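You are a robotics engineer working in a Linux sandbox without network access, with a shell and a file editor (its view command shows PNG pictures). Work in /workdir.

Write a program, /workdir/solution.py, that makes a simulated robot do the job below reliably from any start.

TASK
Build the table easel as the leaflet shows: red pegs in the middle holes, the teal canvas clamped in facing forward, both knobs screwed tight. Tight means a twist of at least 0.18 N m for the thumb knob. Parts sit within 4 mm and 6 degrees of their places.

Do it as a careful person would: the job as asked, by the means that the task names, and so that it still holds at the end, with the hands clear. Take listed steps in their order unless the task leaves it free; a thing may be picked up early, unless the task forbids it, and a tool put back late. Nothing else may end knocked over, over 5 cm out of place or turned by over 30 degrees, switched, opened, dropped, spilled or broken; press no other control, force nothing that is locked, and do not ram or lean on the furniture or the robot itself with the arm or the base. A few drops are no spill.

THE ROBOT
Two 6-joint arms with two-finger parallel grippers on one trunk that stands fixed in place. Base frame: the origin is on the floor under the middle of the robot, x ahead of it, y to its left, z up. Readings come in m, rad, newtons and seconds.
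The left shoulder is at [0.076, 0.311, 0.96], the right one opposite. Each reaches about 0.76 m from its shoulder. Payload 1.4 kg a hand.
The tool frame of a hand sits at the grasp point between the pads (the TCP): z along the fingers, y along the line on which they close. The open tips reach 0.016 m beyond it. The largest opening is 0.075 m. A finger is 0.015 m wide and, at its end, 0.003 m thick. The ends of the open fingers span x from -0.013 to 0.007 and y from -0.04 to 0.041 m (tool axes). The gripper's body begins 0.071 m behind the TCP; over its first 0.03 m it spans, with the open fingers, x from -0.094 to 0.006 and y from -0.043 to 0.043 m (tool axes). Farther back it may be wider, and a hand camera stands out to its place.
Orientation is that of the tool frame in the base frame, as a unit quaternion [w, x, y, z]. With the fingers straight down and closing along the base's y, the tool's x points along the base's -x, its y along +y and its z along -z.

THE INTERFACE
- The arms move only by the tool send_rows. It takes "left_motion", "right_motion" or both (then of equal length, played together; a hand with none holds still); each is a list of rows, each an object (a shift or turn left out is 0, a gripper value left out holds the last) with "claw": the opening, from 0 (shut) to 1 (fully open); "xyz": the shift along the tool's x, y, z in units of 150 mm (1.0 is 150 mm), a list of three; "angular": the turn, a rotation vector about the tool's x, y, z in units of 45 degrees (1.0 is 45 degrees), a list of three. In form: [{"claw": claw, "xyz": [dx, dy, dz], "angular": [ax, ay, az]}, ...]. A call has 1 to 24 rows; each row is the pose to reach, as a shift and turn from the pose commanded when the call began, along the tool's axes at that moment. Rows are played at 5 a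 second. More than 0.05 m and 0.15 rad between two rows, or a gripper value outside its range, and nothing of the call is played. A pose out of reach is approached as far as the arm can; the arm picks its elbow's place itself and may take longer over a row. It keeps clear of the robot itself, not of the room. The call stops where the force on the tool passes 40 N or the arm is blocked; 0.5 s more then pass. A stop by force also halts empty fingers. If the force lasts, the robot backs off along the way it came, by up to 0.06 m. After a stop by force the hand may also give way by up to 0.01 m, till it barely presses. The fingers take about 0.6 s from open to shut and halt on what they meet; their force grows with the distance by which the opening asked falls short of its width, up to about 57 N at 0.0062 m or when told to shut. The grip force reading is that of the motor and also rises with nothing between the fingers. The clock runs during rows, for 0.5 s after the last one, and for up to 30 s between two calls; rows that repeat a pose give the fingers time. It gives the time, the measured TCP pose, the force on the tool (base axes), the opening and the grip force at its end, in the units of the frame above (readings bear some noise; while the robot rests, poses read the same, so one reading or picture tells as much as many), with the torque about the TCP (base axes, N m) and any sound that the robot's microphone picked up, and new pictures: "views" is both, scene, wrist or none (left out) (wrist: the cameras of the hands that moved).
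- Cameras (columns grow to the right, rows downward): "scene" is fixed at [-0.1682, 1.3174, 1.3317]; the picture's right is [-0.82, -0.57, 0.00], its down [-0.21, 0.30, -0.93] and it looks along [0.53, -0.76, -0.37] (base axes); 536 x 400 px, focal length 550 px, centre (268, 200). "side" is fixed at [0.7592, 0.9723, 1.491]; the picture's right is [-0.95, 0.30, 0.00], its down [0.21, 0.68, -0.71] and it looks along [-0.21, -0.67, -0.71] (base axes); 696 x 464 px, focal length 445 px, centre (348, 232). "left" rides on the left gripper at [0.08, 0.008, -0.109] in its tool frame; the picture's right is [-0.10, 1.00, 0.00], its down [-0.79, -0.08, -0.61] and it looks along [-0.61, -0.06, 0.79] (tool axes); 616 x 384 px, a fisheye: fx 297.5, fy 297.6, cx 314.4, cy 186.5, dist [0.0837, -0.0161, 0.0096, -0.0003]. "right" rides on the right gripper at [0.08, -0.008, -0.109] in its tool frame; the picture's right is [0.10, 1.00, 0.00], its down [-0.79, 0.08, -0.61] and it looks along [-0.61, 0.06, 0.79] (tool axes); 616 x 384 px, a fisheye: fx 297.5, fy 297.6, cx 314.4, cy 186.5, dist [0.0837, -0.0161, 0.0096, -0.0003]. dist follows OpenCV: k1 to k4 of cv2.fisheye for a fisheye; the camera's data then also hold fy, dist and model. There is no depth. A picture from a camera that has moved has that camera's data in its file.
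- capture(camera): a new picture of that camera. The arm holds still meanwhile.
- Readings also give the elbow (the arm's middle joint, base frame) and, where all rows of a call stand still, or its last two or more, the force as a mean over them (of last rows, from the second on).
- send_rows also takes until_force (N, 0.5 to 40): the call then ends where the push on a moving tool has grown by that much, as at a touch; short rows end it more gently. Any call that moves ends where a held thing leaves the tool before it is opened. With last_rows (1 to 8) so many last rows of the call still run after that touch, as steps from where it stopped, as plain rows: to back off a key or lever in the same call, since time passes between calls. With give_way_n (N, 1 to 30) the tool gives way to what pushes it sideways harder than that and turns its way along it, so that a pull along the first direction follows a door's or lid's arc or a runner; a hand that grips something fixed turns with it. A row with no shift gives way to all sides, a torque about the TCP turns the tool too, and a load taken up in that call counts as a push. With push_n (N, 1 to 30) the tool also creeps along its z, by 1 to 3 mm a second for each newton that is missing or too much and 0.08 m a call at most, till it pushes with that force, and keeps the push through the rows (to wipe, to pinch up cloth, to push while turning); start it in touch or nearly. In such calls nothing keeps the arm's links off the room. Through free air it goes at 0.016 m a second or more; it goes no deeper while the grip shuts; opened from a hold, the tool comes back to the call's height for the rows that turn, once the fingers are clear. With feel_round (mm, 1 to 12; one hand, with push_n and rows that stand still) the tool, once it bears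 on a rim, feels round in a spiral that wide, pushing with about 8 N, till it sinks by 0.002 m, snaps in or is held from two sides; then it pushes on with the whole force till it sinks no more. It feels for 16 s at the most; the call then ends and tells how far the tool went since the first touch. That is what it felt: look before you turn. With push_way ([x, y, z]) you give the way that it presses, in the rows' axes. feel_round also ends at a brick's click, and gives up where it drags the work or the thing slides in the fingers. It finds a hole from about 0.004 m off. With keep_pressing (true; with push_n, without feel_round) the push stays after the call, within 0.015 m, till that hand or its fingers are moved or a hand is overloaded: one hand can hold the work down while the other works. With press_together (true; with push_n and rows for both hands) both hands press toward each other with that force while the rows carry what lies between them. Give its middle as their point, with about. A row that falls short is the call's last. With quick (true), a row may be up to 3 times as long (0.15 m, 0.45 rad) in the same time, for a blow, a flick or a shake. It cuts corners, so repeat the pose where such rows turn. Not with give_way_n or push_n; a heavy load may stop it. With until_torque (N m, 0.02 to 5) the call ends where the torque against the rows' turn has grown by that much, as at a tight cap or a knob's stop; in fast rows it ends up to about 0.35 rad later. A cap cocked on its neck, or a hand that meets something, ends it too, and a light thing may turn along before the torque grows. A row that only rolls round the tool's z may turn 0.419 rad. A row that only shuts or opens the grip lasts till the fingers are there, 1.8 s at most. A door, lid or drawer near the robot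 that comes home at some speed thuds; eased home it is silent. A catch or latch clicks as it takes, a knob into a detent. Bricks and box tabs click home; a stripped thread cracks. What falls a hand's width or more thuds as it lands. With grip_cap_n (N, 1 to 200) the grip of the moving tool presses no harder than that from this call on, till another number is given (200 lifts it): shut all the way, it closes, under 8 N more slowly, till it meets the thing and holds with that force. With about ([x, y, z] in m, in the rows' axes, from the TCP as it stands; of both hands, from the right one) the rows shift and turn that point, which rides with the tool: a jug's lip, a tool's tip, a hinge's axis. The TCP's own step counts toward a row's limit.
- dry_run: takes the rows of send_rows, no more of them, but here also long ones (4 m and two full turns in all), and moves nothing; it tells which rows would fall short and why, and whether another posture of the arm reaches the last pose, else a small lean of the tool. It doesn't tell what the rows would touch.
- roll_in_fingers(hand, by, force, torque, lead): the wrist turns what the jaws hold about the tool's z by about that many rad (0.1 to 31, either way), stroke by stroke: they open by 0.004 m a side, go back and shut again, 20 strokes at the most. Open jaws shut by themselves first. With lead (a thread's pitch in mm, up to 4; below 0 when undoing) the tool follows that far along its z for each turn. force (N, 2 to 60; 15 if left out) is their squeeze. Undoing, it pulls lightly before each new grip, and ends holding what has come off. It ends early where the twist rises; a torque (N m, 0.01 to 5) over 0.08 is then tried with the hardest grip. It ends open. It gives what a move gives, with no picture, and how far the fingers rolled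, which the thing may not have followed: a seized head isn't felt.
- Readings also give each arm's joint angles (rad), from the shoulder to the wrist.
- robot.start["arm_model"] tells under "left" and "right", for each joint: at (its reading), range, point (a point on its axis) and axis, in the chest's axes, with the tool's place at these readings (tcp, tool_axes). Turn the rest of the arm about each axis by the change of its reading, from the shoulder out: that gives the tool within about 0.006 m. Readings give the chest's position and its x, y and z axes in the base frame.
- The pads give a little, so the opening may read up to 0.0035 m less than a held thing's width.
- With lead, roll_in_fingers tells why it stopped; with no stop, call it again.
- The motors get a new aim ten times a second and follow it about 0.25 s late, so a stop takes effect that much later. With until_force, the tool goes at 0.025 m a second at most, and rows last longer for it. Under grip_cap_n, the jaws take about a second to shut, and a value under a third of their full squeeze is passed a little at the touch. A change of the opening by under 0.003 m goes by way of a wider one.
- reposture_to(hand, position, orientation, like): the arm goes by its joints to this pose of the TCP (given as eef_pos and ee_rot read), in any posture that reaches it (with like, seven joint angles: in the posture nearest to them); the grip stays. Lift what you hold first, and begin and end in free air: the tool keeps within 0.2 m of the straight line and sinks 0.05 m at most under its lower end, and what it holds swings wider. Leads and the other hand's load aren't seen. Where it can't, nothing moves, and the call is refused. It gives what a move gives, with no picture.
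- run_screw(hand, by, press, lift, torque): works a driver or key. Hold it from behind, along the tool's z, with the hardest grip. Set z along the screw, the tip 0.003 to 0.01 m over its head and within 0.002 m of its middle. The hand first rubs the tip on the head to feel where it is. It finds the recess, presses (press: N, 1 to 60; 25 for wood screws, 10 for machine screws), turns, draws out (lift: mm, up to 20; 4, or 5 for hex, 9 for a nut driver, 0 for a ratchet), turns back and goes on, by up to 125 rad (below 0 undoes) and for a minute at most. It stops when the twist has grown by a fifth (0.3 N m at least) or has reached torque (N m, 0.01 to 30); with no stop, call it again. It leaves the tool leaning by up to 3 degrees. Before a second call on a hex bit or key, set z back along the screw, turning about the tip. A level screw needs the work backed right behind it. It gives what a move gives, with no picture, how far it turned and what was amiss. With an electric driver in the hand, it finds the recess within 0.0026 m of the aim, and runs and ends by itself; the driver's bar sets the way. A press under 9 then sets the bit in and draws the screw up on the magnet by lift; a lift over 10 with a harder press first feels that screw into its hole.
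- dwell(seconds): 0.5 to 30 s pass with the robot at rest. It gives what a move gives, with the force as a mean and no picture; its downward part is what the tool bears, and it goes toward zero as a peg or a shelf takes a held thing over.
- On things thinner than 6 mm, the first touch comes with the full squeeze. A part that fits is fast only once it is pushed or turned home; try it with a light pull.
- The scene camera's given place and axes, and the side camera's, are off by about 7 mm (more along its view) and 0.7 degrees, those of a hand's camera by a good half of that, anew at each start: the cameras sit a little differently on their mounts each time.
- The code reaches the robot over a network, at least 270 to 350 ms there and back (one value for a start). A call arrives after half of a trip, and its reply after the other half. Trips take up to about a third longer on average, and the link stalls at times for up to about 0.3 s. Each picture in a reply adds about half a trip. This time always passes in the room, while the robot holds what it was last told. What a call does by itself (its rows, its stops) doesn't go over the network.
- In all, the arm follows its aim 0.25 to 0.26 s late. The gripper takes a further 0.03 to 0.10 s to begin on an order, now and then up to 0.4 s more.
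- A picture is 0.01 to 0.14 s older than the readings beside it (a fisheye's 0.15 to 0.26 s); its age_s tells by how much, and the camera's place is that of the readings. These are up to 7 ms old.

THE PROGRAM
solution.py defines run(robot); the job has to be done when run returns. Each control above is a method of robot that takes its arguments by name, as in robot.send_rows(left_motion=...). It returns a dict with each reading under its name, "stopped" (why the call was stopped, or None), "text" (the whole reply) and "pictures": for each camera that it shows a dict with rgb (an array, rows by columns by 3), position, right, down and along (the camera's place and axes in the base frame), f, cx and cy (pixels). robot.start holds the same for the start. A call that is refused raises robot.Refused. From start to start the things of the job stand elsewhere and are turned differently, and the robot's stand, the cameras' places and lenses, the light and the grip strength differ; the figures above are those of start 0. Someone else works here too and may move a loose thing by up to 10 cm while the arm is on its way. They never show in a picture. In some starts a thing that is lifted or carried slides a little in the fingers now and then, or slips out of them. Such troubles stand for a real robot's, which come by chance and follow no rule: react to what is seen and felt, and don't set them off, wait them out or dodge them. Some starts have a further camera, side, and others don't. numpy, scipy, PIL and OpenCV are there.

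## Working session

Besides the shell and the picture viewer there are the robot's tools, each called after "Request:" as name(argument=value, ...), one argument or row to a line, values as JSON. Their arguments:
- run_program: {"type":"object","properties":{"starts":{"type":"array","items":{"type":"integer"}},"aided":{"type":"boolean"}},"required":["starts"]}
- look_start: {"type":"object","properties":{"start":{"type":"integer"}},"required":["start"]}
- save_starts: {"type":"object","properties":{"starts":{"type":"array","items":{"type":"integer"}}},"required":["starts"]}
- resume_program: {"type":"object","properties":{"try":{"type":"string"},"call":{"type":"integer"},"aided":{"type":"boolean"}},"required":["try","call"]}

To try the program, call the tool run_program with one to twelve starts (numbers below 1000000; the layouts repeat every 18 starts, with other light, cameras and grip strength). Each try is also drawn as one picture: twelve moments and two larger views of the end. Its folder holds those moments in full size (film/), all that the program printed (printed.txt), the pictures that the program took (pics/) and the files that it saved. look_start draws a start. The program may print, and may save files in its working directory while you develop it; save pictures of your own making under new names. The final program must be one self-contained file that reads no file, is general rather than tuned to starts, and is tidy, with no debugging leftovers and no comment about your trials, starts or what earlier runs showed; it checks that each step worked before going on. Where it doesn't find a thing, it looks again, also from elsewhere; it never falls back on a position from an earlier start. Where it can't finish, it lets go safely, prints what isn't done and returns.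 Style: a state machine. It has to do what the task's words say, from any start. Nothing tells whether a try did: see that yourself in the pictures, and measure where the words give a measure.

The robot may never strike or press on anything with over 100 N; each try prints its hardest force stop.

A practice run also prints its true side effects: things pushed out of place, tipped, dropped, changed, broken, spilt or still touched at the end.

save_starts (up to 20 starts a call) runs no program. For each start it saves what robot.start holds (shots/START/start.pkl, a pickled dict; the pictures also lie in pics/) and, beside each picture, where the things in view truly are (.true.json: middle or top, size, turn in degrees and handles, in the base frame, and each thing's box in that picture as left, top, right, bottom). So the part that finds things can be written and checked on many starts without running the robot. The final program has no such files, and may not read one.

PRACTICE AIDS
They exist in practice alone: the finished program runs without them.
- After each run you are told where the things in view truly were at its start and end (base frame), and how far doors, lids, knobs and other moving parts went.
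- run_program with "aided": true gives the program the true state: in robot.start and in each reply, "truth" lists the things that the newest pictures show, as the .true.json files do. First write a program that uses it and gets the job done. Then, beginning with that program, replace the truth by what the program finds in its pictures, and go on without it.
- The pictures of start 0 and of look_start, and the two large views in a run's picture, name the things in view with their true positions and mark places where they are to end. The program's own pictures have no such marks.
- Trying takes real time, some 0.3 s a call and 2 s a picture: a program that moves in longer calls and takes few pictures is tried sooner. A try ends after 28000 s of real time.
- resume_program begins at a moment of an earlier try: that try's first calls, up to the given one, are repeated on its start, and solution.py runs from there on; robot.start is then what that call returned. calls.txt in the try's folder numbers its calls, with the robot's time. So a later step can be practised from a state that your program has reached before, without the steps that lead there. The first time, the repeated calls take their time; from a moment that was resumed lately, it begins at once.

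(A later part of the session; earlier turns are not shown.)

```bash
cd /workdir; cat src/j_hands.py src/k_fitting.py
```

```text
from i_stand import *

# ---------------------------------------------------------------- handling parts

ON_TABLE = vec(0.002, 0.002, 2e-4, 1e-3, 1e-3, 0.02)
IN_HAND = vec(0.0015, 0.0005, 0.0015, 0.012, 0.03, 0.012)
BUMPED = vec(0.001, 0.001, 0, 0, 0, 0.008)
LOST = 2


def table_points(belief, region):
    x, y = np.meshgrid(np.linspace(*region[:2], 16), np.linspace(*region[2:], 20))
    points = np.column_stack([x.ravel(), y.ravel(), np.full(x.size, TABLE_Z + 0.015)])
    return points[belief.table.depth(points) < 0] if belief.table else points


class Hands(Driver):
    """Looks at parts, picks them up, sets them down and slides the easel."""

    def __init__(self, robot):
        super().__init__(robot)
        self.planner, self.views = Planner(self.belief), {}

    def look(self, arm, needed=None):
        """Take a picture and learn from it where the things near the camera are. Tells how well
        the needed body fits the picture."""
        view = self.views[arm] = self.picture(arm)
        eye = self.belief.camera(view)[:3, 3]
        near = [b for b in self.belief.bodies if b is needed or norm(b.middle - eye) < 0.25 + 2 * b.shape.radius]
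        fits = self.belief.observe(view, sorted(near, key=lambda b: (b.kind != "foot", -b.shape.radius)), needed)
        self.seen(arm, view, fits)  #D
        return fits.get(needed)

    def lose(self, body, text):
        body.missed = LOST
        raise Trouble(f"the {body.kind} {text}")

    def cover(self, points, count):
        """Take up to so many pictures that between them show these points on the table."""
        views, wanted, random = [], np.ones(len(points)), self.belief.random
        for _ in range(count):
            options, placed = [], self.belief.placed(self.arms.values())
            for arm in self.arms.values():
                room = self.room(arm)
                room.other = None
                for target in random.choice(points, 4, p=wanted / wanted.sum()):
                    options += [(shown(arm, q, points, placed), arm, q)
                                for q in vantages(arm, target, room, (0.17, 0.42), random)[:8]]
            for shows, arm, q in sorted(options, key=lambda option: -option[0] @ wanted)[:3]:
                try:
                    self.park(self.other(arm))
                    self.travel(arm, q, opening=None if self.belief.held(arm) else FULL_OPENING, patience=60)
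                except Trouble:
                    continue
                self.look(arm)
                views.append(self.views[arm])
                wanted *= 1 - 0.9 * shows
                break
            if len(views) > 1 and wanted.mean() < 0.12:
                break
        return views

    def watch(self, arm, points, bodies, lines=(), shunned=()):
        """Bring the arm's camera to a good look at two bodies, clear of the poses that the other
        hand is to go through. Tells whether it could."""
        other, room = self.other(arm), self.room(arm, FULL_OPENING)
        held = self.belief.held(other)
        room.obstacles += [(shape, T) for T in lines for shape in (jaws(40), PALM, CAMERA)]
        room.obstacles += [(held.shape, T @ held.local) for T in lines if held]
        postures = best_vantages(self.belief, arm, other, points, bodies, room)
        for q in [q for q in postures if all(joint_way(q, old) > 0.12 for old in shunned)][:6]:
            try:
                self.travel(arm, q, opening=None if self.belief.held(arm) else FULL_OPENING, patience=40)
                return True
            except Trouble:
                pass
        return False

    def views_of(self, arm, bodies, point, count=2):
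        """Look at two bodies, near this point, from up to so many sides."""
        views = []
        for _ in range(count):
            if self.watch(arm, [point], bodies, shunned=[view.q for view in views]):
                self.look(arm, bodies[1])
                views.append(self.views[arm])
        return views

    def park(self, arm):
        """Take the arm out to its side; if the other arm is in the way, that one goes first."""
        if joint_way(arm.q, parked(arm)) < 0.03:
            return
        try:
            self.travel(arm, parked(arm), patience=120)
        except Trouble:
            self.travel(self.other(arm), parked(self.other(arm)))
            self.travel(arm, parked(arm))

    def go(self, arm, T, **options):
        """Travel to a pose of the tool; the other arm makes way if it has to."""
        q = arm.solve(T)[0]
        alone = self.room(arm, FULL_OPENING)
        alone.obstacles = []
        way = np.linspace(arm.q, q, 12)
        near_other = alone.gaps(way, True)
        alone.other = None
        if (near_other < alone.gaps(way, True)).any():
            self.park(self.other(arm))
        self.travel(arm, q, **options)

    def withdraw(self, arm):
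        """Take the hand straight away from the things round it."""
        T, room, best = arm.tool(), self.room(arm), None
        x, z = T[:3, 0], T[:3, 2]
        for way in (EZ, EZ - z, -z, x - z, -x - z, x, -x, 0.4 * x - z, -0.4 * x - z):
            for length in (0.03, 0.05):
                goal = moved(T, unit(way) * length)
                Q, spare = arm.solve(np.array([blend(T, goal, s) for s in np.linspace(0, 1, 8)]))
                gaps = room.gaps(Q, True)
                worth = (min(room.gaps(Q[-1])[0], 0.02) + 3 * min(gaps.min() - min(gaps[0], 0.004), 0)
                         + 0.1 * min(spare.min() - 0.03, 0) - 0.05 * length)
                if best is None or worth > best[0]:
                    best = worth, goal
        arm.bias = np.zeros(6)
        self.line(arm, best[1], 0.05)

    def widest_opening(self, hold, T):
        """How far the jaws may open for a grasp with the tool at T."""
        q = hold.arm.solve(T)[0]
        options = [hold.opening(side) for side in (0.013, 0.010, 0.007)]
        gaps = [min(self.room(hold.arm, o).gaps(q, True)[0], 0.008) for o in options]
        return options[np.argmax(gaps)]

    def grip(self, body, hold, way=EZ):
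        """Take hold of a body where it is, coming in against this way."""
        arm, belief = hold.arm, self.belief
        if body.parent is None:
            belief.loosen(body, ON_TABLE * vec(1, 1, 0, 0, 0, 1))
        opening = self.widest_opening(hold, body.pose @ hold.T)
        self.go(arm, moved(body.pose @ hold.T, LIFT * way), opening=opening)
        first = self.look(arm, body)
        if first.lines > 10 and first.quality < NO_FIT:
            self.lose(body, "is not where it was")
        self.hover(arm, moved(body.pose @ hold.T, 0.018 * way))
        second = self.look(arm, body)
        if second.lines > 10 and max(first.quality, second.quality) < FAIR_FIT:
            self.lose(body, "does not lie as it did")
        self.close_on(body, hold.arm, hold.T, hold.grasp.width, hold.skew)
        slid = (inv(body.pose @ hold.T) @ arm.tool())[:3, 3] * vec(1, 0, 1)
        belief.put(body, arm, arm.tool() @ inv(hold.grasp.T @ shift(*slid)), np.zeros(6))
        belief.loosen(body, IN_HAND, arm.tool())
        belief.loosen(body, (0, 0, 0, 0, 0, hold.skew / 3), shift(*arm.tool()[:3, 3]))

    def close_on(self, body, arm, tool, width, skew=0.0):
        """Glide to this pose on the body and shut the jaws; they have to meet it at this width."""
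        for _ in range(3):
            self.glide(arm, body.pose @ tool, 0.004)
            miss = apart(arm.tool(), body.pose @ tool)[0]
            if miss < 0.002:
                break
        print("  grip miss", delta(body.pose @ tool, arm.tool()))  #D
        if miss > 0.006:
            raise Trouble(f"the fingers stop {miss * 1000:.0f} mm from their place on the {body.kind}")
        before = arm.opening
        self.jaws_to(arm, 0.0)
        shut = arm.opening
        print("  opening %.1f" % (shut * 1e3))  #D
        if not -0.004 < shut - width < 0.002 + 0.015 * abs(skew):
            self.jaws_to(arm, before)
            self.lose(body, f"should hold the jaws {width * 1000:.0f} mm apart, but they shut to {shut * 1000:.0f} mm")

    def pick(self, body, hold):
        """Grip a body and lift it. The canvas takes its block along as it turns into the jaws."""
        block = self.belief.block_under(body) if body.kind == "canvas" else None
        offset = block and inv(body.pose) @ block.pose
        self.grip(body, hold)
        if block:
            self.belief.put(block, None, laid_flat(block, body.pose @ offset), ON_TABLE * vec(2, 2, 1, 1, 1, 3))
        before = body.local  #D
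        self.line(hold.arm, moved(hold.arm.tool(), LIFT * EZ))
        self.look(hold.arm, body)
        print("  in hand change", delta(before, body.local))  #D

    def as_held(self, body):
        """The hold in which the body now truly sits."""
        return Hold(body.parent, Grasp(inv(body.local), body.parent.opening + 0.001, 0.0), np.eye(4), 1.0)

    def let_go(self, body, parent, T, doubt):
        arm = body.parent
        self.relax(arm)
        self.belief.put(body, parent, T, doubt)
        self.jaws_to(arm, opening_for(arm.opening, 0.007))
        arm.bias = np.zeros(6)

    def set_down(self, body, spot):
        arm, grasp = body.parent, self.as_held(body).grasp
        tools = [moved(spot, rise * EZ) @ hold.T for rise in (0, 0.003, 0.006)
                 for hold in self.planner.picks(body, moved(spot, rise * EZ), choices=[grasp], arms=[arm])
                 if abs((spot @ hold.T)[2, 1]) < 0.2]
        if not tools:
            raise Trouble(f"the {body.kind} cannot be set down as it is held")
        self.go(arm, moved(tools[0], 0.03 * EZ), speed=0.15)
        self.look(arm, body)
        self.hover(arm, moved(tools[0], 0.008 * EZ))
        self.glide(arm, moved(tools[0], -0.002 * EZ))
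        self.let_go(body, None, laid_flat(body, body.pose), ON_TABLE)
        self.withdraw(arm)
        if self.look(arm, body).quality < NO_FIT:
            body.missed = LOST

    def slide(self, foot, hold, path):
        """Take hold of the easel's foot and slide it along the table through these poses."""
        arm = hold.arm
        self.park(self.other(arm))
        self.grip(foot, hold)
        try:
            for T in path[1:] + path[-1:]:
                self.follow(arm, self.straight(arm, arm.tool(arm.aim), T @ hold.T, 4), 0.06)
                arm.bias = arm.bias + 0.7 * np.clip(arm.aim - arm.q, -0.04, 0.04)
                print("  slid", delta(T, foot.pose), arm.bias * 1e3)  #D
                if apart(T, foot.pose)[0] > 0.013:
                    break
        finally:
            self.let_go(foot, None, laid_flat(foot, foot.pose), ON_TABLE * vec(2, 2, 1, 1, 1, 2))
        self.withdraw(arm)
        self.look(arm, foot)
        print("  easel at", delta(path[-1], foot.pose))  #D
from j_hands import *

# ---------------------------------------------------------------- fitting a part into its place

GAP = 0.006
THREADED = ("ledge", "clamp", "rail")
RINGS = (0.0015, 0.0025, 0.0035, 0.0045, 0.002, 0.003)

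# How far past its entry a part has to get to be surely in, and the force that takes it in.
ENTERING = {"upright": (0.008, 2.0), "peg": (0.008, 1.2), "ledge": (0.02, 0.4), "canvas": (0.003, 0.0),
            "clamp": (0.02, 0.4), "rail": (0.007, 0.8), "knob": (0.002, 0.6), "cup": (0.006, 0.6)}


def misplacement(body, place):
    """How far a part on the easel is from its place: its middle's shift along the place's axes,
    and its angle."""
    E = inv(place.local) @ body.local
    E = E @ nearest_spin(body.kind, inv(E))
    return apply(E, body.shape.middle) - body.shape.middle, norm(rotvec(E))


def nearest_spin(kind, T):
    """Of the turns that leave a part the same, the one nearest to T."""
    if kind in ROUND:
        return turn(EZ, np.arctan2(T[1, 0] - T[0, 1], T[0, 0] + T[1, 1]))
    return min(SPINS[kind], key=lambda spin: norm(rotvec(inv(spin) @ T)))


class Fitting:
    """A part on its way into its place. Its depth is how far it still has to go."""

    def __init__(self, hands, body, place):
        self.hands, self.belief, self.body, self.place = hands, hands.belief, body, place
        self.foot, self.arm, self.watcher = hands.belief.foot, None, None
        self.spin, self.beside, self.entered = np.eye(4), np.zeros(3), False
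        self.uprights = sorted((b for b in self.belief.all("upright") if b.parent is self.foot and b is not body),
                               key=lambda b: abs(b.local[0, 3] - place.local[0, 3]))

    def axis_at(self, depth):
        """The place's frame at this depth, following the uprights as they truly stand."""
        T = self.foot.pose @ off(self.place.local, depth)
        if self.body.kind in THREADED + ("peg", "knob"):
            errors = []
            for upright in self.uprights[:1 + (self.body.kind in THREADED)]:
                ideal = self.foot.pose @ BAR @ shift(np.sign(upright.local[0, 3]) * POST_X, 0, -MORTISE_DEPTH)
                level = min(apply(inv(ideal), T[:3, 3])[2], STUD_END) * EZ
                errors.append(apply(upright.pose, level) - apply(ideal, level))
            T = moved(T, np.mean(errors, axis=0))
        return T

    def part_at(self, depth):
        return self.axis_at(depth) @ self.spin

    def tool_at(self, depth):
        return moved(self.part_at(depth), self.axes() @ self.beside) @ inv(self.body.local)

    def axes(self):
        return (self.foot.pose @ self.place.local)[:3, :3]

    def depth(self):
        return (inv(self.axis_at(0)) @ self.body.pose)[2, 3]

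    def tips(self):
        """The points of the part that meet the easel first."""
        if self.body.kind in THREADED:
            return [apply(inv(self.place.local @ self.spin) @ BAR, (s * POST_X, 0, 0)) * vec(1, 1, 0) for s in BOTH]
        return [vec(0, 0, -0.02 * (self.body.kind == "peg"))]

    def misses(self):
        """How far those points are beside their way, along the place's axes."""
        tips = self.tips()
        return (apply(self.body.pose, tips) - apply(self.part_at(self.depth()), tips)) @ self.axes() * vec(1, 1, 0)

    def push(self, force):
        return -force * self.axes()[:, 2], apply(self.body.local, np.mean(self.tips(), axis=0))

    def look(self):
        return [self.hands.look(arm, self.body) for arm in (self.arm, self.watcher) if arm]

    def recheck(self):
        """Look again after a touch. Once the part is in, the easel guides it better than the
        pictures do; only the canvas has no guides at its sides."""
        self.belief.loosen(self.foot, BUMPED)
        self.belief.loosen(self.body, IN_HAND * 0.7, self.arm.tool())
        self.look()
        if self.entered and self.body.kind != "canvas":
            self.beside = np.clip(self.misses().mean(0), -0.004, 0.004)
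        print("seen", delta(self.part_at(0), self.body.pose), tr(self.hands.robot.last, self.body.kind))  #D

    def get_watched(self, depth):
        other = self.hands.other(self.arm)
        mate = self.uprights[0] if self.body.kind != "upright" else self.foot
        lines = [self.tool_at(d) for d in np.linspace(0, self.place.entry + GAP, 4)] if self.body.parent is self.arm else []
        self.watcher = None
        if self.hands.watch(other, apply(self.part_at(depth), self.tips()), [self.body, mate], lines):
            self.watcher = other
            self.hands.look(other, self.body)

    def look_over(self):
        """Look at the part on the easel with each hand's camera."""
        self.belief.unsettle(self.body)
        for arm in self.hands.arms.values():
            self.hands.views_of(arm, [self.foot, self.body], self.body.middle, 1)

    def at_entry(self):
        return self.depth() < self.place.entry + HOVER and np.abs(self.misses()).max() < 0.015

    def choose_spin(self):
        holds = self.hands.planner.fittings(self.body, self.place, arms=[self.arm],
                                            choices=[self.hands.as_held(self.body).grasp])
        if not holds:
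            raise Trouble(f"the {self.body.kind} cannot go into its place as it is held")
        self.spin = holds[0].spin

    def approach(self):
        self.arm = self.body.parent
        self.choose_spin()
        self.hands.go(self.arm, self.tool_at(self.place.entry + HOVER), speed=0.12)
        self.belief.loosen(self.body, IN_HAND / 2, self.arm.tool())
        self.hands.look(self.arm, self.body)
        self.get_watched(self.place.entry)

    def line_up(self):
        for _ in range(3):
            self.hands.hover(self.arm, self.tool_at(self.place.entry + GAP))
            if max(fit.quality for fit in self.look()) < NO_FIT:
                raise Trouble(f"the {self.body.kind} does not sit in the fingers as it did")
            print("lined", delta(self.part_at(self.place.entry), self.body.pose), "bias", self.arm.bias * 1e3)  #D
            miss = np.linalg.norm(self.misses() - self.beside, axis=1).max()
            if miss < 0.0018 and abs(self.depth() - self.place.entry - GAP) < 0.003:
                return

    def circle(self, radius, force):
        """Rub the part lightly round its aim, so that it drops in where the hole truly is."""
        angles = np.arange(12) * 2 * np.pi / 10
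        tool = self.tool_at(self.place.entry - 0.003)
        Q = self.arm.solve(np.array([moved(tool, self.axes() @ vec(np.cos(a), np.sin(a), 0) * radius)
                                     for a in angles]))[0]
        self.hands.play(self.arm, shaken(Q + give(self.arm, Q, *self.push(force)), np.full(len(Q), 1.4)))
        print(" ring %.1f" % (radius * 1e3), delta(self.part_at(0), self.body.pose))  #D

    def advance(self, goal, force, stride=0.005, patience=4):
        """Work the part in to this depth in short pushes, so that the soft wrist cannot cant it;
        shake harder while it sticks. Tells whether it got there."""
        stalls, least = 0, stride
        while stalls < patience:
            before = self.depth()
            aim = max(before - stride, goal - 0.002)
            self.hands.glide(self.arm, self.tool_at(aim), 0.003, 1.4 + 0.4 * stalls, self.push(force))
            print(" adv %.1f" % (aim * 1e3), delta(self.part_at(0), self.body.pose))  #D
            if self.depth() < goal + 0.0005:
                return True
            stalls = stalls + 1 if before - self.depth() < 0.0012 else 0
            stride = min(stride * 1.6, 0.02) if self.depth() < aim + 0.002 else least
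        return False

    def feel_way_in(self):
        """Come down on the entry and search round it. Tells whether the part went in."""
        entry, (bite, force) = self.place.entry, ENTERING[self.body.kind]
        self.hands.glide(self.arm, self.tool_at(entry - 0.003), 0.002, push=self.push(force / 2))
        print(" in", delta(self.part_at(0), self.body.pose))  #D
        for radius in (0,) + RINGS:
            if radius:
                self.circle(radius, force)
            if self.depth() < entry - 0.002 or not radius:
                self.beside = np.clip(self.misses().mean(0), -0.004, 0.004) * bool(radius)
                self.advance(entry - bite, force, 0.004, 2)
                if self.depth() < entry - 0.75 * bite:
                    self.recheck()
                    return self.depth() < entry - 0.7 * bite
                self.beside = np.zeros(3)
        return False

    def enter(self):
        for attempt in range(5):
            self.beside = np.zeros(3)
            if attempt % 2:
                self.get_watched(self.place.entry)
            self.line_up()
            if self.feel_way_in():
                self.entered = True
                self.beside = np.clip(self.misses().mean(0), -0.004, 0.004) * (self.body.kind != "canvas")
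                print("  entered", self.body.kind, attempt, self.beside[:2] * 1e3)  #D
                return
            self.back_out(GAP)
            self.belief.loosen(self.foot, BUMPED)
            self.belief.loosen(self.body, IN_HAND * 0.7, self.arm.tool())
        raise Trouble(f"the {self.body.kind} does not go into its place")

    def back_out(self, gap):
        """Draw the part straight back until it is so far before its entry."""
        self.arm.aim = self.arm.q
        way = max(self.place.entry + gap - self.depth(), 0) * self.axes()[:, 2]
        self.hands.glide(self.arm, moved(self.arm.tool(), way), 0.003)

    def push_home(self, harder=0.0):
        force = harder + (1.5 if self.body.kind in ("upright", "peg") else 0.2)
        if self.depth() > 0.05:
            self.advance(self.depth() - 0.03, force)
            self.recheck()
        for extra in (0.0, 1.0, 2.5):
            self.advance(-0.001, force + extra, patience=3)
            self.recheck()
            if self.depth() < 0.0015:
                return

    def release(self):
        """Let go of the part on the easel, where it may still drop, and see where it rests."""
        hands, body, belief = self.hands, self.body, self.belief
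        depth = max(self.depth(), 0.0)
        hands.let_go(body, self.foot, self.axis_at(depth) @ nearest_spin(body.kind, inv(self.axis_at(0)) @ body.pose),
                     np.zeros(6))
        self.place.body = body
        belief.loosen(body, (0.0015, 0.0015, 0.0015 + min(depth, 0.005), 0.015, 0.015, 0.01), body.pose)
        belief.loosen(self.foot, BUMPED)
        self.look()
        print("released", delta(self.part_at(0), body.pose), tr(hands.robot.last, body.kind), tr(hands.robot.last, "foot"))  #D

    def install(self):
        """Bring the held part to its place, put it in and take the hand away."""
        self.approach()
        self.enter()
        self.push_home()
        self.release()
        self.hands.withdraw(self.arm)

    def reseat(self):
        """Take hold again of a part that is not quite home, and push it home."""
        way = self.axes()[:, 2]
        holds = self.hands.planner.holds_along(self.body, pick_path(self.body.pose, way), 0.0015)
        if not holds:
            raise Trouble(f"no hand can get at the {self.body.kind} to push it home")
        self.arm, self.entered = holds[0].arm, True
        self.hands.grip(self.body, holds[0], way)
        self.spin = nearest_spin(self.body.kind, inv(self.axis_at(0)) @ self.body.pose)
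        self.get_watched(self.depth())
        self.recheck()
        self.push_home(1.0)
        self.release()
        self.hands.withdraw(self.arm)
```

```bash
cd /workdir; cat src/e_belief.py; cat exp/dev.py exp/job.py exp/logger.py exp/stop2.py
```

```text
from d_vision import *

# ---------------------------------------------------------------- what is believed about arms and parts

# Standard deviations of an arm's unknowns. Its joints truly stand off their readings by an offset,
# a gain, a sag under gravity and a play that changes with every move; its camera and its fingers
# sit a little off their places.
ARM_DOUBT = np.concatenate([
    vec(15, 30, 35, 45, 25, 30), vec(8, 10, 14, 10, 5, 4), vec(0, 2, 4, 12, 15, 12),
    vec(3.5, 2.5, 2.5, 3, 3, 3), vec(3, 3, 5, 12, 12, 12), vec(1, 1, 1, 6, 6, 6)]) * 1e-3
OFFSET, GAIN, SAG, PLAY, MOUNT, TIP = (slice(6 * k, 6 * k + 6) for k in range(6))
USUAL_JOINTS = vec(0, 0.6, 1.7, 0.5, 0, 0)
PLAY_KEPT = vec(0.75, 1, 1, 1, 0.97, 0.97)
MOST_BODIES = 17

PAINT = {"foot": ("wood",), "upright": ("wood",), "ledge": ("wood",), "rail": ("wood",),
         "clamp": ("maroon",), "peg": ("red",), "knob": ("black",), "cup": ("steel", "black"),
         "canvas": ("teal", "linen"), "peg block": ("brown",), "canvas block": ("brown",),
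         "leaflet": ("white",)}


def nudge(v):
    return pose(rotation(v[3:]), v[:3])


def lever(T, pivot):
    """Turns a small motion in the frame T into one of the pivot, along the base's axes."""
    R = T[:3, :3]
    return np.block([[R, np.cross(R.T, pivot - T[:3, 3]).T], [np.zeros((3, 3)), R]])


def fit_floor(camera, shape, T):
    """The covariance of the error that all of a shape's edges in one picture share."""
    ray = apply(T, shape.middle) - camera[:3, 3]
    across = 1e-4 + 8e-4 * norm(ray) + 3e-3 * norm(ray) ** 2
    floor = np.diag(np.repeat([across, 1e-3 + across / shape.radius / 2], 3) ** 2)
    floor[:3, :3] += np.outer(ray, ray) * (across / shape.radius / 2) ** 2
    return floor


def hand_shapes(opening, T):
    return [(jaws(round(opening * 1000)), T), (PALM, T @ shift(0, 0, 0.004))]


def gravity_torques(hand, q):
    T, places, ways = forward(hand, q, True)
    weights = ((12, places[..., 1:3, :].mean(-2)), (9, places[..., 2:4, :].mean(-2)),
               (5, places[..., 4, :]), (7, T[..., :3, :] @ vec(-0.04, 0, -0.1, 1)))
    torques = np.zeros(np.shape(q))
    for (weight, centre), last in zip(weights, (2, 3, 4, 6)):
        arm = np.cross(centre[..., None, :] - places, -weight * EZ)
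        torques[..., :last] += (ways * arm).sum(-1)[..., :last]
    return torques - vec(0, 6, 3, 0, 0, 0)


class Arm:
    """An arm's readings, its last command and its errors as far as they are known."""

    def __init__(self, hand, first, mount):
        self.hand, self.mount = hand, mount
        self.slots = slice(first, first + len(ARM_DOUBT))
        self.errors = np.zeros(len(ARM_DOUBT))
        self.q, self.opening, self.force = np.zeros(6), FULL_OPENING, np.zeros(3)
        self.table_colour = USUAL_TABLE_COLOUR
        self.command, self.aim, self.lens = np.eye(4), self.q, None
        self.bias, self.rests, self.recent = np.zeros(6), 0, {}

    def terms(self, q):
        return np.ones(6), q - USUAL_JOINTS, gravity_torques(self.hand, q), np.ones(6)

    def joint_errors(self, q):
        return sum(self.errors[part] * term
                   for part, term in zip((OFFSET, GAIN, SAG, PLAY), self.terms(q)))

    def links(self, q):
        T, places, ways = forward(self.hand, q + self.joint_errors(q), True)
        return T @ nudge(self.errors[TIP]), places, ways

    def tool(self, q=None):
        """Where the tool truly is at these readings."""
        q = self.q if q is None else q
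        key = q.tobytes() + self.errors.tobytes()
        if key not in self.recent:
            self.recent = {**dict(list(self.recent.items())[-20:]), key: self.links(q)[0]}
        return self.recent[key]

    def camera_in_tool(self):
        return self.mount @ nudge(self.errors[MOUNT])

    def solve(self, T):
        """The readings at which the tool is truly at T, and the room that the joints have there."""
        true, bend = inverse(self.hand, T @ inv(nudge(self.errors[TIP])))
        q = true - self.joint_errors(true - self.errors[OFFSET])
        return q, np.minimum(joint_room(q), bend - 0.1)

    def jacobian(self, pivot, with_mount):
        """How a point of the tool (or of the camera) moves with this arm's errors."""
        T, places, ways = self.links(self.q)
        joints = np.vstack([np.cross(ways, pivot - places).T, ways.T])
        return np.hstack([joints * term for term in self.terms(self.q)]
                         + [lever(T @ self.camera_in_tool(), pivot) * with_mount, lever(T, pivot)])

    def gripper(self):
        return hand_shapes(self.opening, self.tool())


class Body:
    """A thing in the room: on the table (no parent), in a hand (an Arm) or on another body.
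    missed counts the pictures in a row that should have shown it and did not."""

    def __init__(self, kind, slots, T):
        self.kind, self.shape, self.slots = kind, SHAPES[kind], slots
        self.parent, self.local, self.missed = None, T, 0
        self.home = self.last_rest = T

    @property
    def pose(self):
        return frame_of(self.parent) @ self.local

    @property
    def middle(self):
        return apply(self.pose, self.shape.middle)

    def looks_from(self, eye):
        """The shape and the colours to go by; from in front, those of the canvas's painted face."""
        if self.kind == "canvas" and unit(eye - self.middle) @ self.pose[:3, 1] < -0.25:
            return PAINTING, ("teal",)
        return self.shape, PAINT[self.kind]


def frame_of(parent):
    if parent is None:
        return np.eye(4)
    return parent.tool() if isinstance(parent, Arm) else parent.pose


class Belief:
    """A Kalman filter over both arms' errors and the poses of all bodies."""

    def __init__(self, mounts):
        n = len(ARM_DOUBT)
        self.arms = {hand: Arm(hand, k * n, mounts[hand]) for k, hand in enumerate(HANDS)}
        self.bodies, self.table = [], None
        self.spread = np.zeros((2 * n + 6 * MOST_BODIES,) * 2)
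        self.random = np.random.default_rng(0)
        for arm in self.arms.values():
            self.reset(arm.slots, np.diag(ARM_DOUBT ** 2))

    def reset(self, slots, spread):
        self.spread[slots, :] = self.spread[:, slots] = 0
        self.spread[slots, slots] = spread

    def all(self, kind):
        return [body for body in self.bodies if body.kind == kind]

    def placed(self, without=()):
        """The bodies as (shape, pose), but for these and what they carry."""
        return [(body.shape, body.pose) for body in self.bodies
                if body not in without and (body.parent is None or body.parent not in without)]

    def held(self, arm):
        return next((body for body in self.bodies if body.parent is arm), None)

    def add(self, kind, T, doubt):
        self.bodies.append(self.suppose(kind, T, doubt, len(self.bodies)))
        return self.bodies[-1]

    def suppose(self, kind, T, doubt, number=MOST_BODIES - 1):
        """A body at T that is not counted among the known ones."""
        first = 2 * len(ARM_DOUBT) + 6 * number
        body = Body(kind, slice(first, first + 6), T)
        self.put(body, None, T, doubt)
        return body

    @contextlib.contextmanager
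    def lacking(self, bodies):
        """For a while, leave these bodies and what they carry out of the known ones."""
        known = self.bodies
        self.bodies = [b for b in known if b not in bodies and b.parent not in bodies]
        try:
            yield
        finally:
            self.bodies = known

    @property
    def foot(self):
        return self.all("foot")[0]

    def block_under(self, body):
        return next((block for block in self.bodies if body in self.riders(block)), None)

    def riders(self, body):
        """What stands in this block."""
        return [b for b in self.bodies if b.parent is None and body.kind == b.kind + " block"
                and b.pose[2, 2] > 0.9 and body.shape.depth(apply(inv(body.pose), b.pose[:3, 3])) < 0.004]

    def put(self, body, parent, T, doubt):
        """Start anew with the body at T, carried by the parent. See loosen for the doubt."""
        body.parent, body.local = parent, inv(frame_of(parent)) @ T
        body.last_rest = T if parent is None else body.last_rest
        self.reset(body.slots, 0)
        self.loosen(body, doubt)

    def loosen(self, body, doubt, axes=None):
        """Add doubt about a body's pose: three shifts and three turns about a frame's axes
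        (the base's axes at the body's middle, unless a frame is given)."""
        axes = shift(*body.middle) if axes is None else axes
        A = np.linalg.solve(lever(body.pose, body.middle), lever(axes, body.middle))
        A[5] *= body.kind not in ROUND
        self.spread[body.slots, body.slots] += A @ np.diag(np.square(doubt)) @ A.T

    def arm_moved(self, arm, q):
        way = np.abs(q - arm.q).max()
        arm.q = q
        if way > 0.002:
            kept = PLAY_KEPT * np.exp(-way / 0.6)
            play = slice(arm.slots.start + PLAY.start, arm.slots.start + PLAY.stop)
            arm.errors[PLAY] *= kept
            self.spread[play, :] *= kept[:, None]
            self.spread[:, play] *= kept
            self.spread[play, play] += np.diag((1 - kept ** 2) * ARM_DOUBT[PLAY] ** 2)

    def jacobian(self, thing, pivot, with_mount=False):
        """How a point that rides with a body or an arm moves with all the unknowns."""
        J = np.zeros((6, len(self.spread)))
        while isinstance(thing, Body):
            J[:, thing.slots] = lever(thing.pose, pivot)
            thing = thing.parent
        if thing is not None:
            J[:, thing.slots] = thing.jacobian(pivot, with_mount)
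        return J

    def doubt_between(self, a, b, point):
        """The covariance of how a stands to b, at this point."""
        J = self.jacobian(a, point) - self.jacobian(b, point)
        return J @ self.spread @ J.T

    def camera(self, view):
        arm = self.arms[view.hand]
        self.arm_moved(arm, view.q)
        return arm.tool() @ arm.camera_in_tool()

    def scenery(self, view, without=None):
        """Everything that may stand in the camera's way in a view, as (shape, pose)."""
        return [(body.shape, body.pose) for body in self.bodies if body is not without] + view.hands(self)

    def fit(self, view, body):
        camera = self.camera(view)
        J = self.jacobian(body, body.middle) - self.jacobian(self.arms[view.hand], body.middle, True)
        alike = [(other.shape, other.pose) for other in self.bodies
                 if other is not body and set(PAINT[other.kind]) & set(PAINT[body.kind])]
        floor, (shape, colours) = fit_floor(camera, body.shape, body.pose), body.looks_from(camera[:3, 3])
        fit = Fit(view, camera, shape, body.pose, colours, J @ self.spread @ J.T + floor,
                  self.scenery(view, body), alike, self.random)
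        fit.jacobian, fit.floor = J, floor
        return fit

    def learn(self, fit):
        link = self.spread @ fit.jacobian.T
        spread = fit.jacobian @ link + fit.floor
        change = link @ np.linalg.solve(spread, fit.motion)
        self.spread -= link @ np.linalg.solve(np.eye(6) + fit.precision @ spread, fit.precision) @ link.T
        self.spread = (self.spread + self.spread.T) / 2
        for arm in self.arms.values():
            arm.errors += change[arm.slots]
        for body in self.bodies:
            body.local = body.local @ nudge(change[body.slots])

    def observe(self, view, bodies, needed=None):
        """Fit these bodies to the picture in turn and learn from the good fits; for the needed
        one, a fair fit will do."""
        fits = {}
        for body in bodies:
            fit = self.fit(view, body)
            if fit.quality < 0.75 and fit.lines > 12:
                before = self.spread.copy()
                self.unsettle(body)
                wider = self.fit(view, body)
                if wider.quality > max(GOOD_FIT, fit.quality + 0.15):
                    fit = wider
                else:
                    self.spread = before
            if fit.good or body is needed and fit.quality > FAIR_FIT:
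                self.learn(fit)
                body.missed = 0
            elif fit.lines > 15 and fit.quality < NO_FIT:
                body.missed += 1
            fits[body] = fit
        return fits

    def unsettle(self, body):
        """Allow for the body having been pushed, or having slid in the fingers."""
        if body.parent is None:
            self.loosen(body, (0.006, 0.006, 0, 0, 0, 0.06))
        elif isinstance(body.parent, Arm):
            self.loosen(body, (0.004, 0.0005, 0.004, 0.02, 0.12, 0.02), body.parent.tool())
        else:
            self.loosen(body, (0.002, 0.002, 0.008, 0.04, 0.03, 0.01), body.pose)

    def seat_camera(self, view):
        """Learn from the open fingers' outlines how the camera sits on the hand."""
        arm = self.arms[view.hand]
        shape = jaws(round(arm.opening * 1000))
        camera, T = self.camera(view), arm.tool()
        pivot = apply(T, shape.middle)
        J = self.jacobian(arm, pivot) - self.jacobian(arm, pivot, True)
        floor = fit_floor(camera, shape, T)
        fit = Fit(view, camera, shape, T, ("black", "steel"), J @ self.spread @ J.T + floor,
                  [(PALM, T @ shift(0, 0, 0.012))], [], self.random)
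        fit.jacobian, fit.floor = J, floor
        if fit.quality > 0.5:
            self.learn(fit)
        return fit
import pickle, time as _time, os, traceback
KIND={'easel foot':'foot','easel upright':'upright','stop peg':'peg','palette cup':'cup','easel ledge':'ledge','teal canvas':'canvas','canvas clamp':'clamp','head rail':'rail','thumb knob':'knob','peg block':'peg block','canvas block':'canvas block','easel leaflet':'leaflet'}
def true_pose(x):
    c=x['centre'];y=rad(x['yaw']);k=KIND[x['name']]
    if k=='upright': return flat(c[0],c[1],0.747,y)@turn(EX,-np.pi/2)@shift(0,0,-0.1335)@turn(EZ,np.pi)
    if k=='peg': return flat(*c,y)@turn(EX,rad(x['tilt']))@shift(0,0,0.002)
    return flat(c[0],c[1],x['foot_top_z'][0],y)
def down(h,p,tilt,roll=0.0,yaw=0.0):
    d=np.array(p)-arm_base(h); a=np.arctan2(d[1],d[0])+rad(yaw)
    return pose(rotation(EZ*a)@rotation(-EY*rad(tilt))@TOOL_DOWN@rotation(EZ*rad(roll)),p)
def run(robot):
    R=Logged(robot)
    np.set_printoptions(precision=1,suppress=True,linewidth=200,formatter={'float':lambda x:'%6.1f'%x})
    try: main(R)
    except Exception as e: print(traceback.format_exc()); say("FAILED",repr(e))
    finally: R.dump()
#STATE
import io
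class _P(pickle.Pickler):
    def persistent_id(self,o):
        if isinstance(o,Shape): return ('shape',[k for k,v in SHAPES.items() if v is o][0])
        if isinstance(o,View): return ('none',0)
        if type(o).__name__=='Logged': return ('robot',0)
        if isinstance(o,type) and o.__name__ in globals() and globals()[o.__name__] is o: return ('class',o.__name__)
class _U(pickle.Unpickler):
    robot=None
    def persistent_load(self,p): return {'shape':lambda:SHAPES[p[1]],'robot':lambda:self.robot,'class':lambda:globals()[p[1]],'none':lambda:None}[p[0]]()
def freeze(o): f=io.BytesIO(); _P(f).dump(o); return f.getvalue()
def thaw(b,R=None): u=_U(io.BytesIO(b)); u.robot=R; return u.load()
def save_state(R,D,name):
    open('ck_%s.pkl'%name,'wb').write(freeze((R.calls,D))); print('CK',name,'call',R.calls)
def load_state(R,path):
    R.calls,D=thaw(open('/workdir/runs/'+path+'.pkl','rb').read(),R); return D
def show(F): return ' '.join('%s %.2f/%d'%(b.kind[:3],f.quality,f.lines) for b,f in F.items() if f.lines>4)
def delta(A,B_):
    E=inv(A)@B_; return np.r_[E[:3,3]*1e3,np.degrees(rotvec(E))]
def tr(r,name): return [(x['centre'],x['yaw'],x['tilt']) for x in r.get('truth',[]) if KIND[x['name']]==name]
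_out=None
def print(*a,**k):
    global _out
    import builtins
    if not os.getcwd().startswith("/workdir/runs") and "start" not in os.getcwd(): return builtins.print(*a,**k)
    _out=_out or open("log.txt","w"); builtins.print(*a,file=_out,flush=True)
def say(*a):
    import builtins; builtins.print(*a); print(*a)
def _seen(self,arm,view,fits):
    self.last_arm=arm
    print('  look',arm.hand[0],self.robot.calls,show(fits)); self.robot.note('state',(self.robot.calls,freeze(self.belief)))
Hands.seen=_seen
def _note(self,state):
    print('==',state.name,self.place.kind,self.places.index(self.place),'call',self.robot.calls,'t %.0f'%self.hands.reply['time_s'],'cpu %.0f'%_time.process_time())
    if state in (State.FETCH,State.ARRANGE,State.SWEEP,State.SEARCH,State.RECOVER,State.CHECK,State.TIGHTEN,State.TIDY,State.CLEAR,State.PUT_DOWN) and not type(self.robot).__name__=='Mock':
        self.robot.note('job',(self.robot.calls,state.name,freeze(self)))
    if STOP(self,state): raise SystemExit
def _explain(self,e):
    import builtins
    builtins.print('T%d %s %s: %s'%(self.robot.calls,self.place.kind,type(e).__name__,e)) if not type(self.robot).__name__=='Mock' else 0
    if not isinstance(e,Trouble): print(traceback.format_exc())
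    else: print('   at',' < '.join('%s:%d'%(f.name,f.lineno) for f in traceback.extract_tb(e.__traceback__)[:0:-1]))
Job.note=_note; Job.explain=_explain
STOP=lambda job,state: False
def main(R):
    J=Job(R)
    try: J.run()
    except SystemExit: pass
    say('end: t %.0f'%J.hands.reply['time_s'],'done',sum(p.done for p in J.places),'of',len(J.places),'cpu %.0f'%_time.process_time(),'rss %.0f'%(__import__('resource').getrusage(0).ru_maxrss/1e3))
import pickle, time as _time
class Logged:
    def __init__(self, robot):
        self._r=robot; self.calls=0; self.start=robot.start; self.Refused=robot.Refused; self.f=open('log.pkl','wb'); self.put(('start',{},self._slim(robot.start))); self.texts=[]
    def put(self,x): pickle.dump(x,self.f); self.f.flush()
    def _slim(self, r):
        if not isinstance(r,dict): return r
        d=dict(r)
        d['pictures']={k:{**{a:b for a,b in v.items() if a!='rgb'},'png':cv2.imencode('.png',np.ascontiguousarray(v['rgb'][:,:,::-1]))[1].tobytes()} for k,v in (r.get('pictures') or {}).items()}
        return d
    def __getattr__(self, name):
        f=getattr(self._r,name)
        def g(**kw):
            self.calls+=1
            try: r=f(**kw)
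            except self.Refused as e:
                self.put((name,kw,'REFUSED '+str(e))); print('REFUSED',name,e); raise
            self.put((name,kw,self._slim(r))); self.last=r; self.texts=self.texts[-3:]+[r.get('text')]
            return r
        return g
    def note(self, what, data): self.put(('note',{'what':what},data))
    def dump(self): self.f.close()
_T0=_time.time()
STOP=lambda job,state: _time.time()-_T0>4200 or sum(v for k,v in job.count.items() if k[0]=='troubles')>14
```

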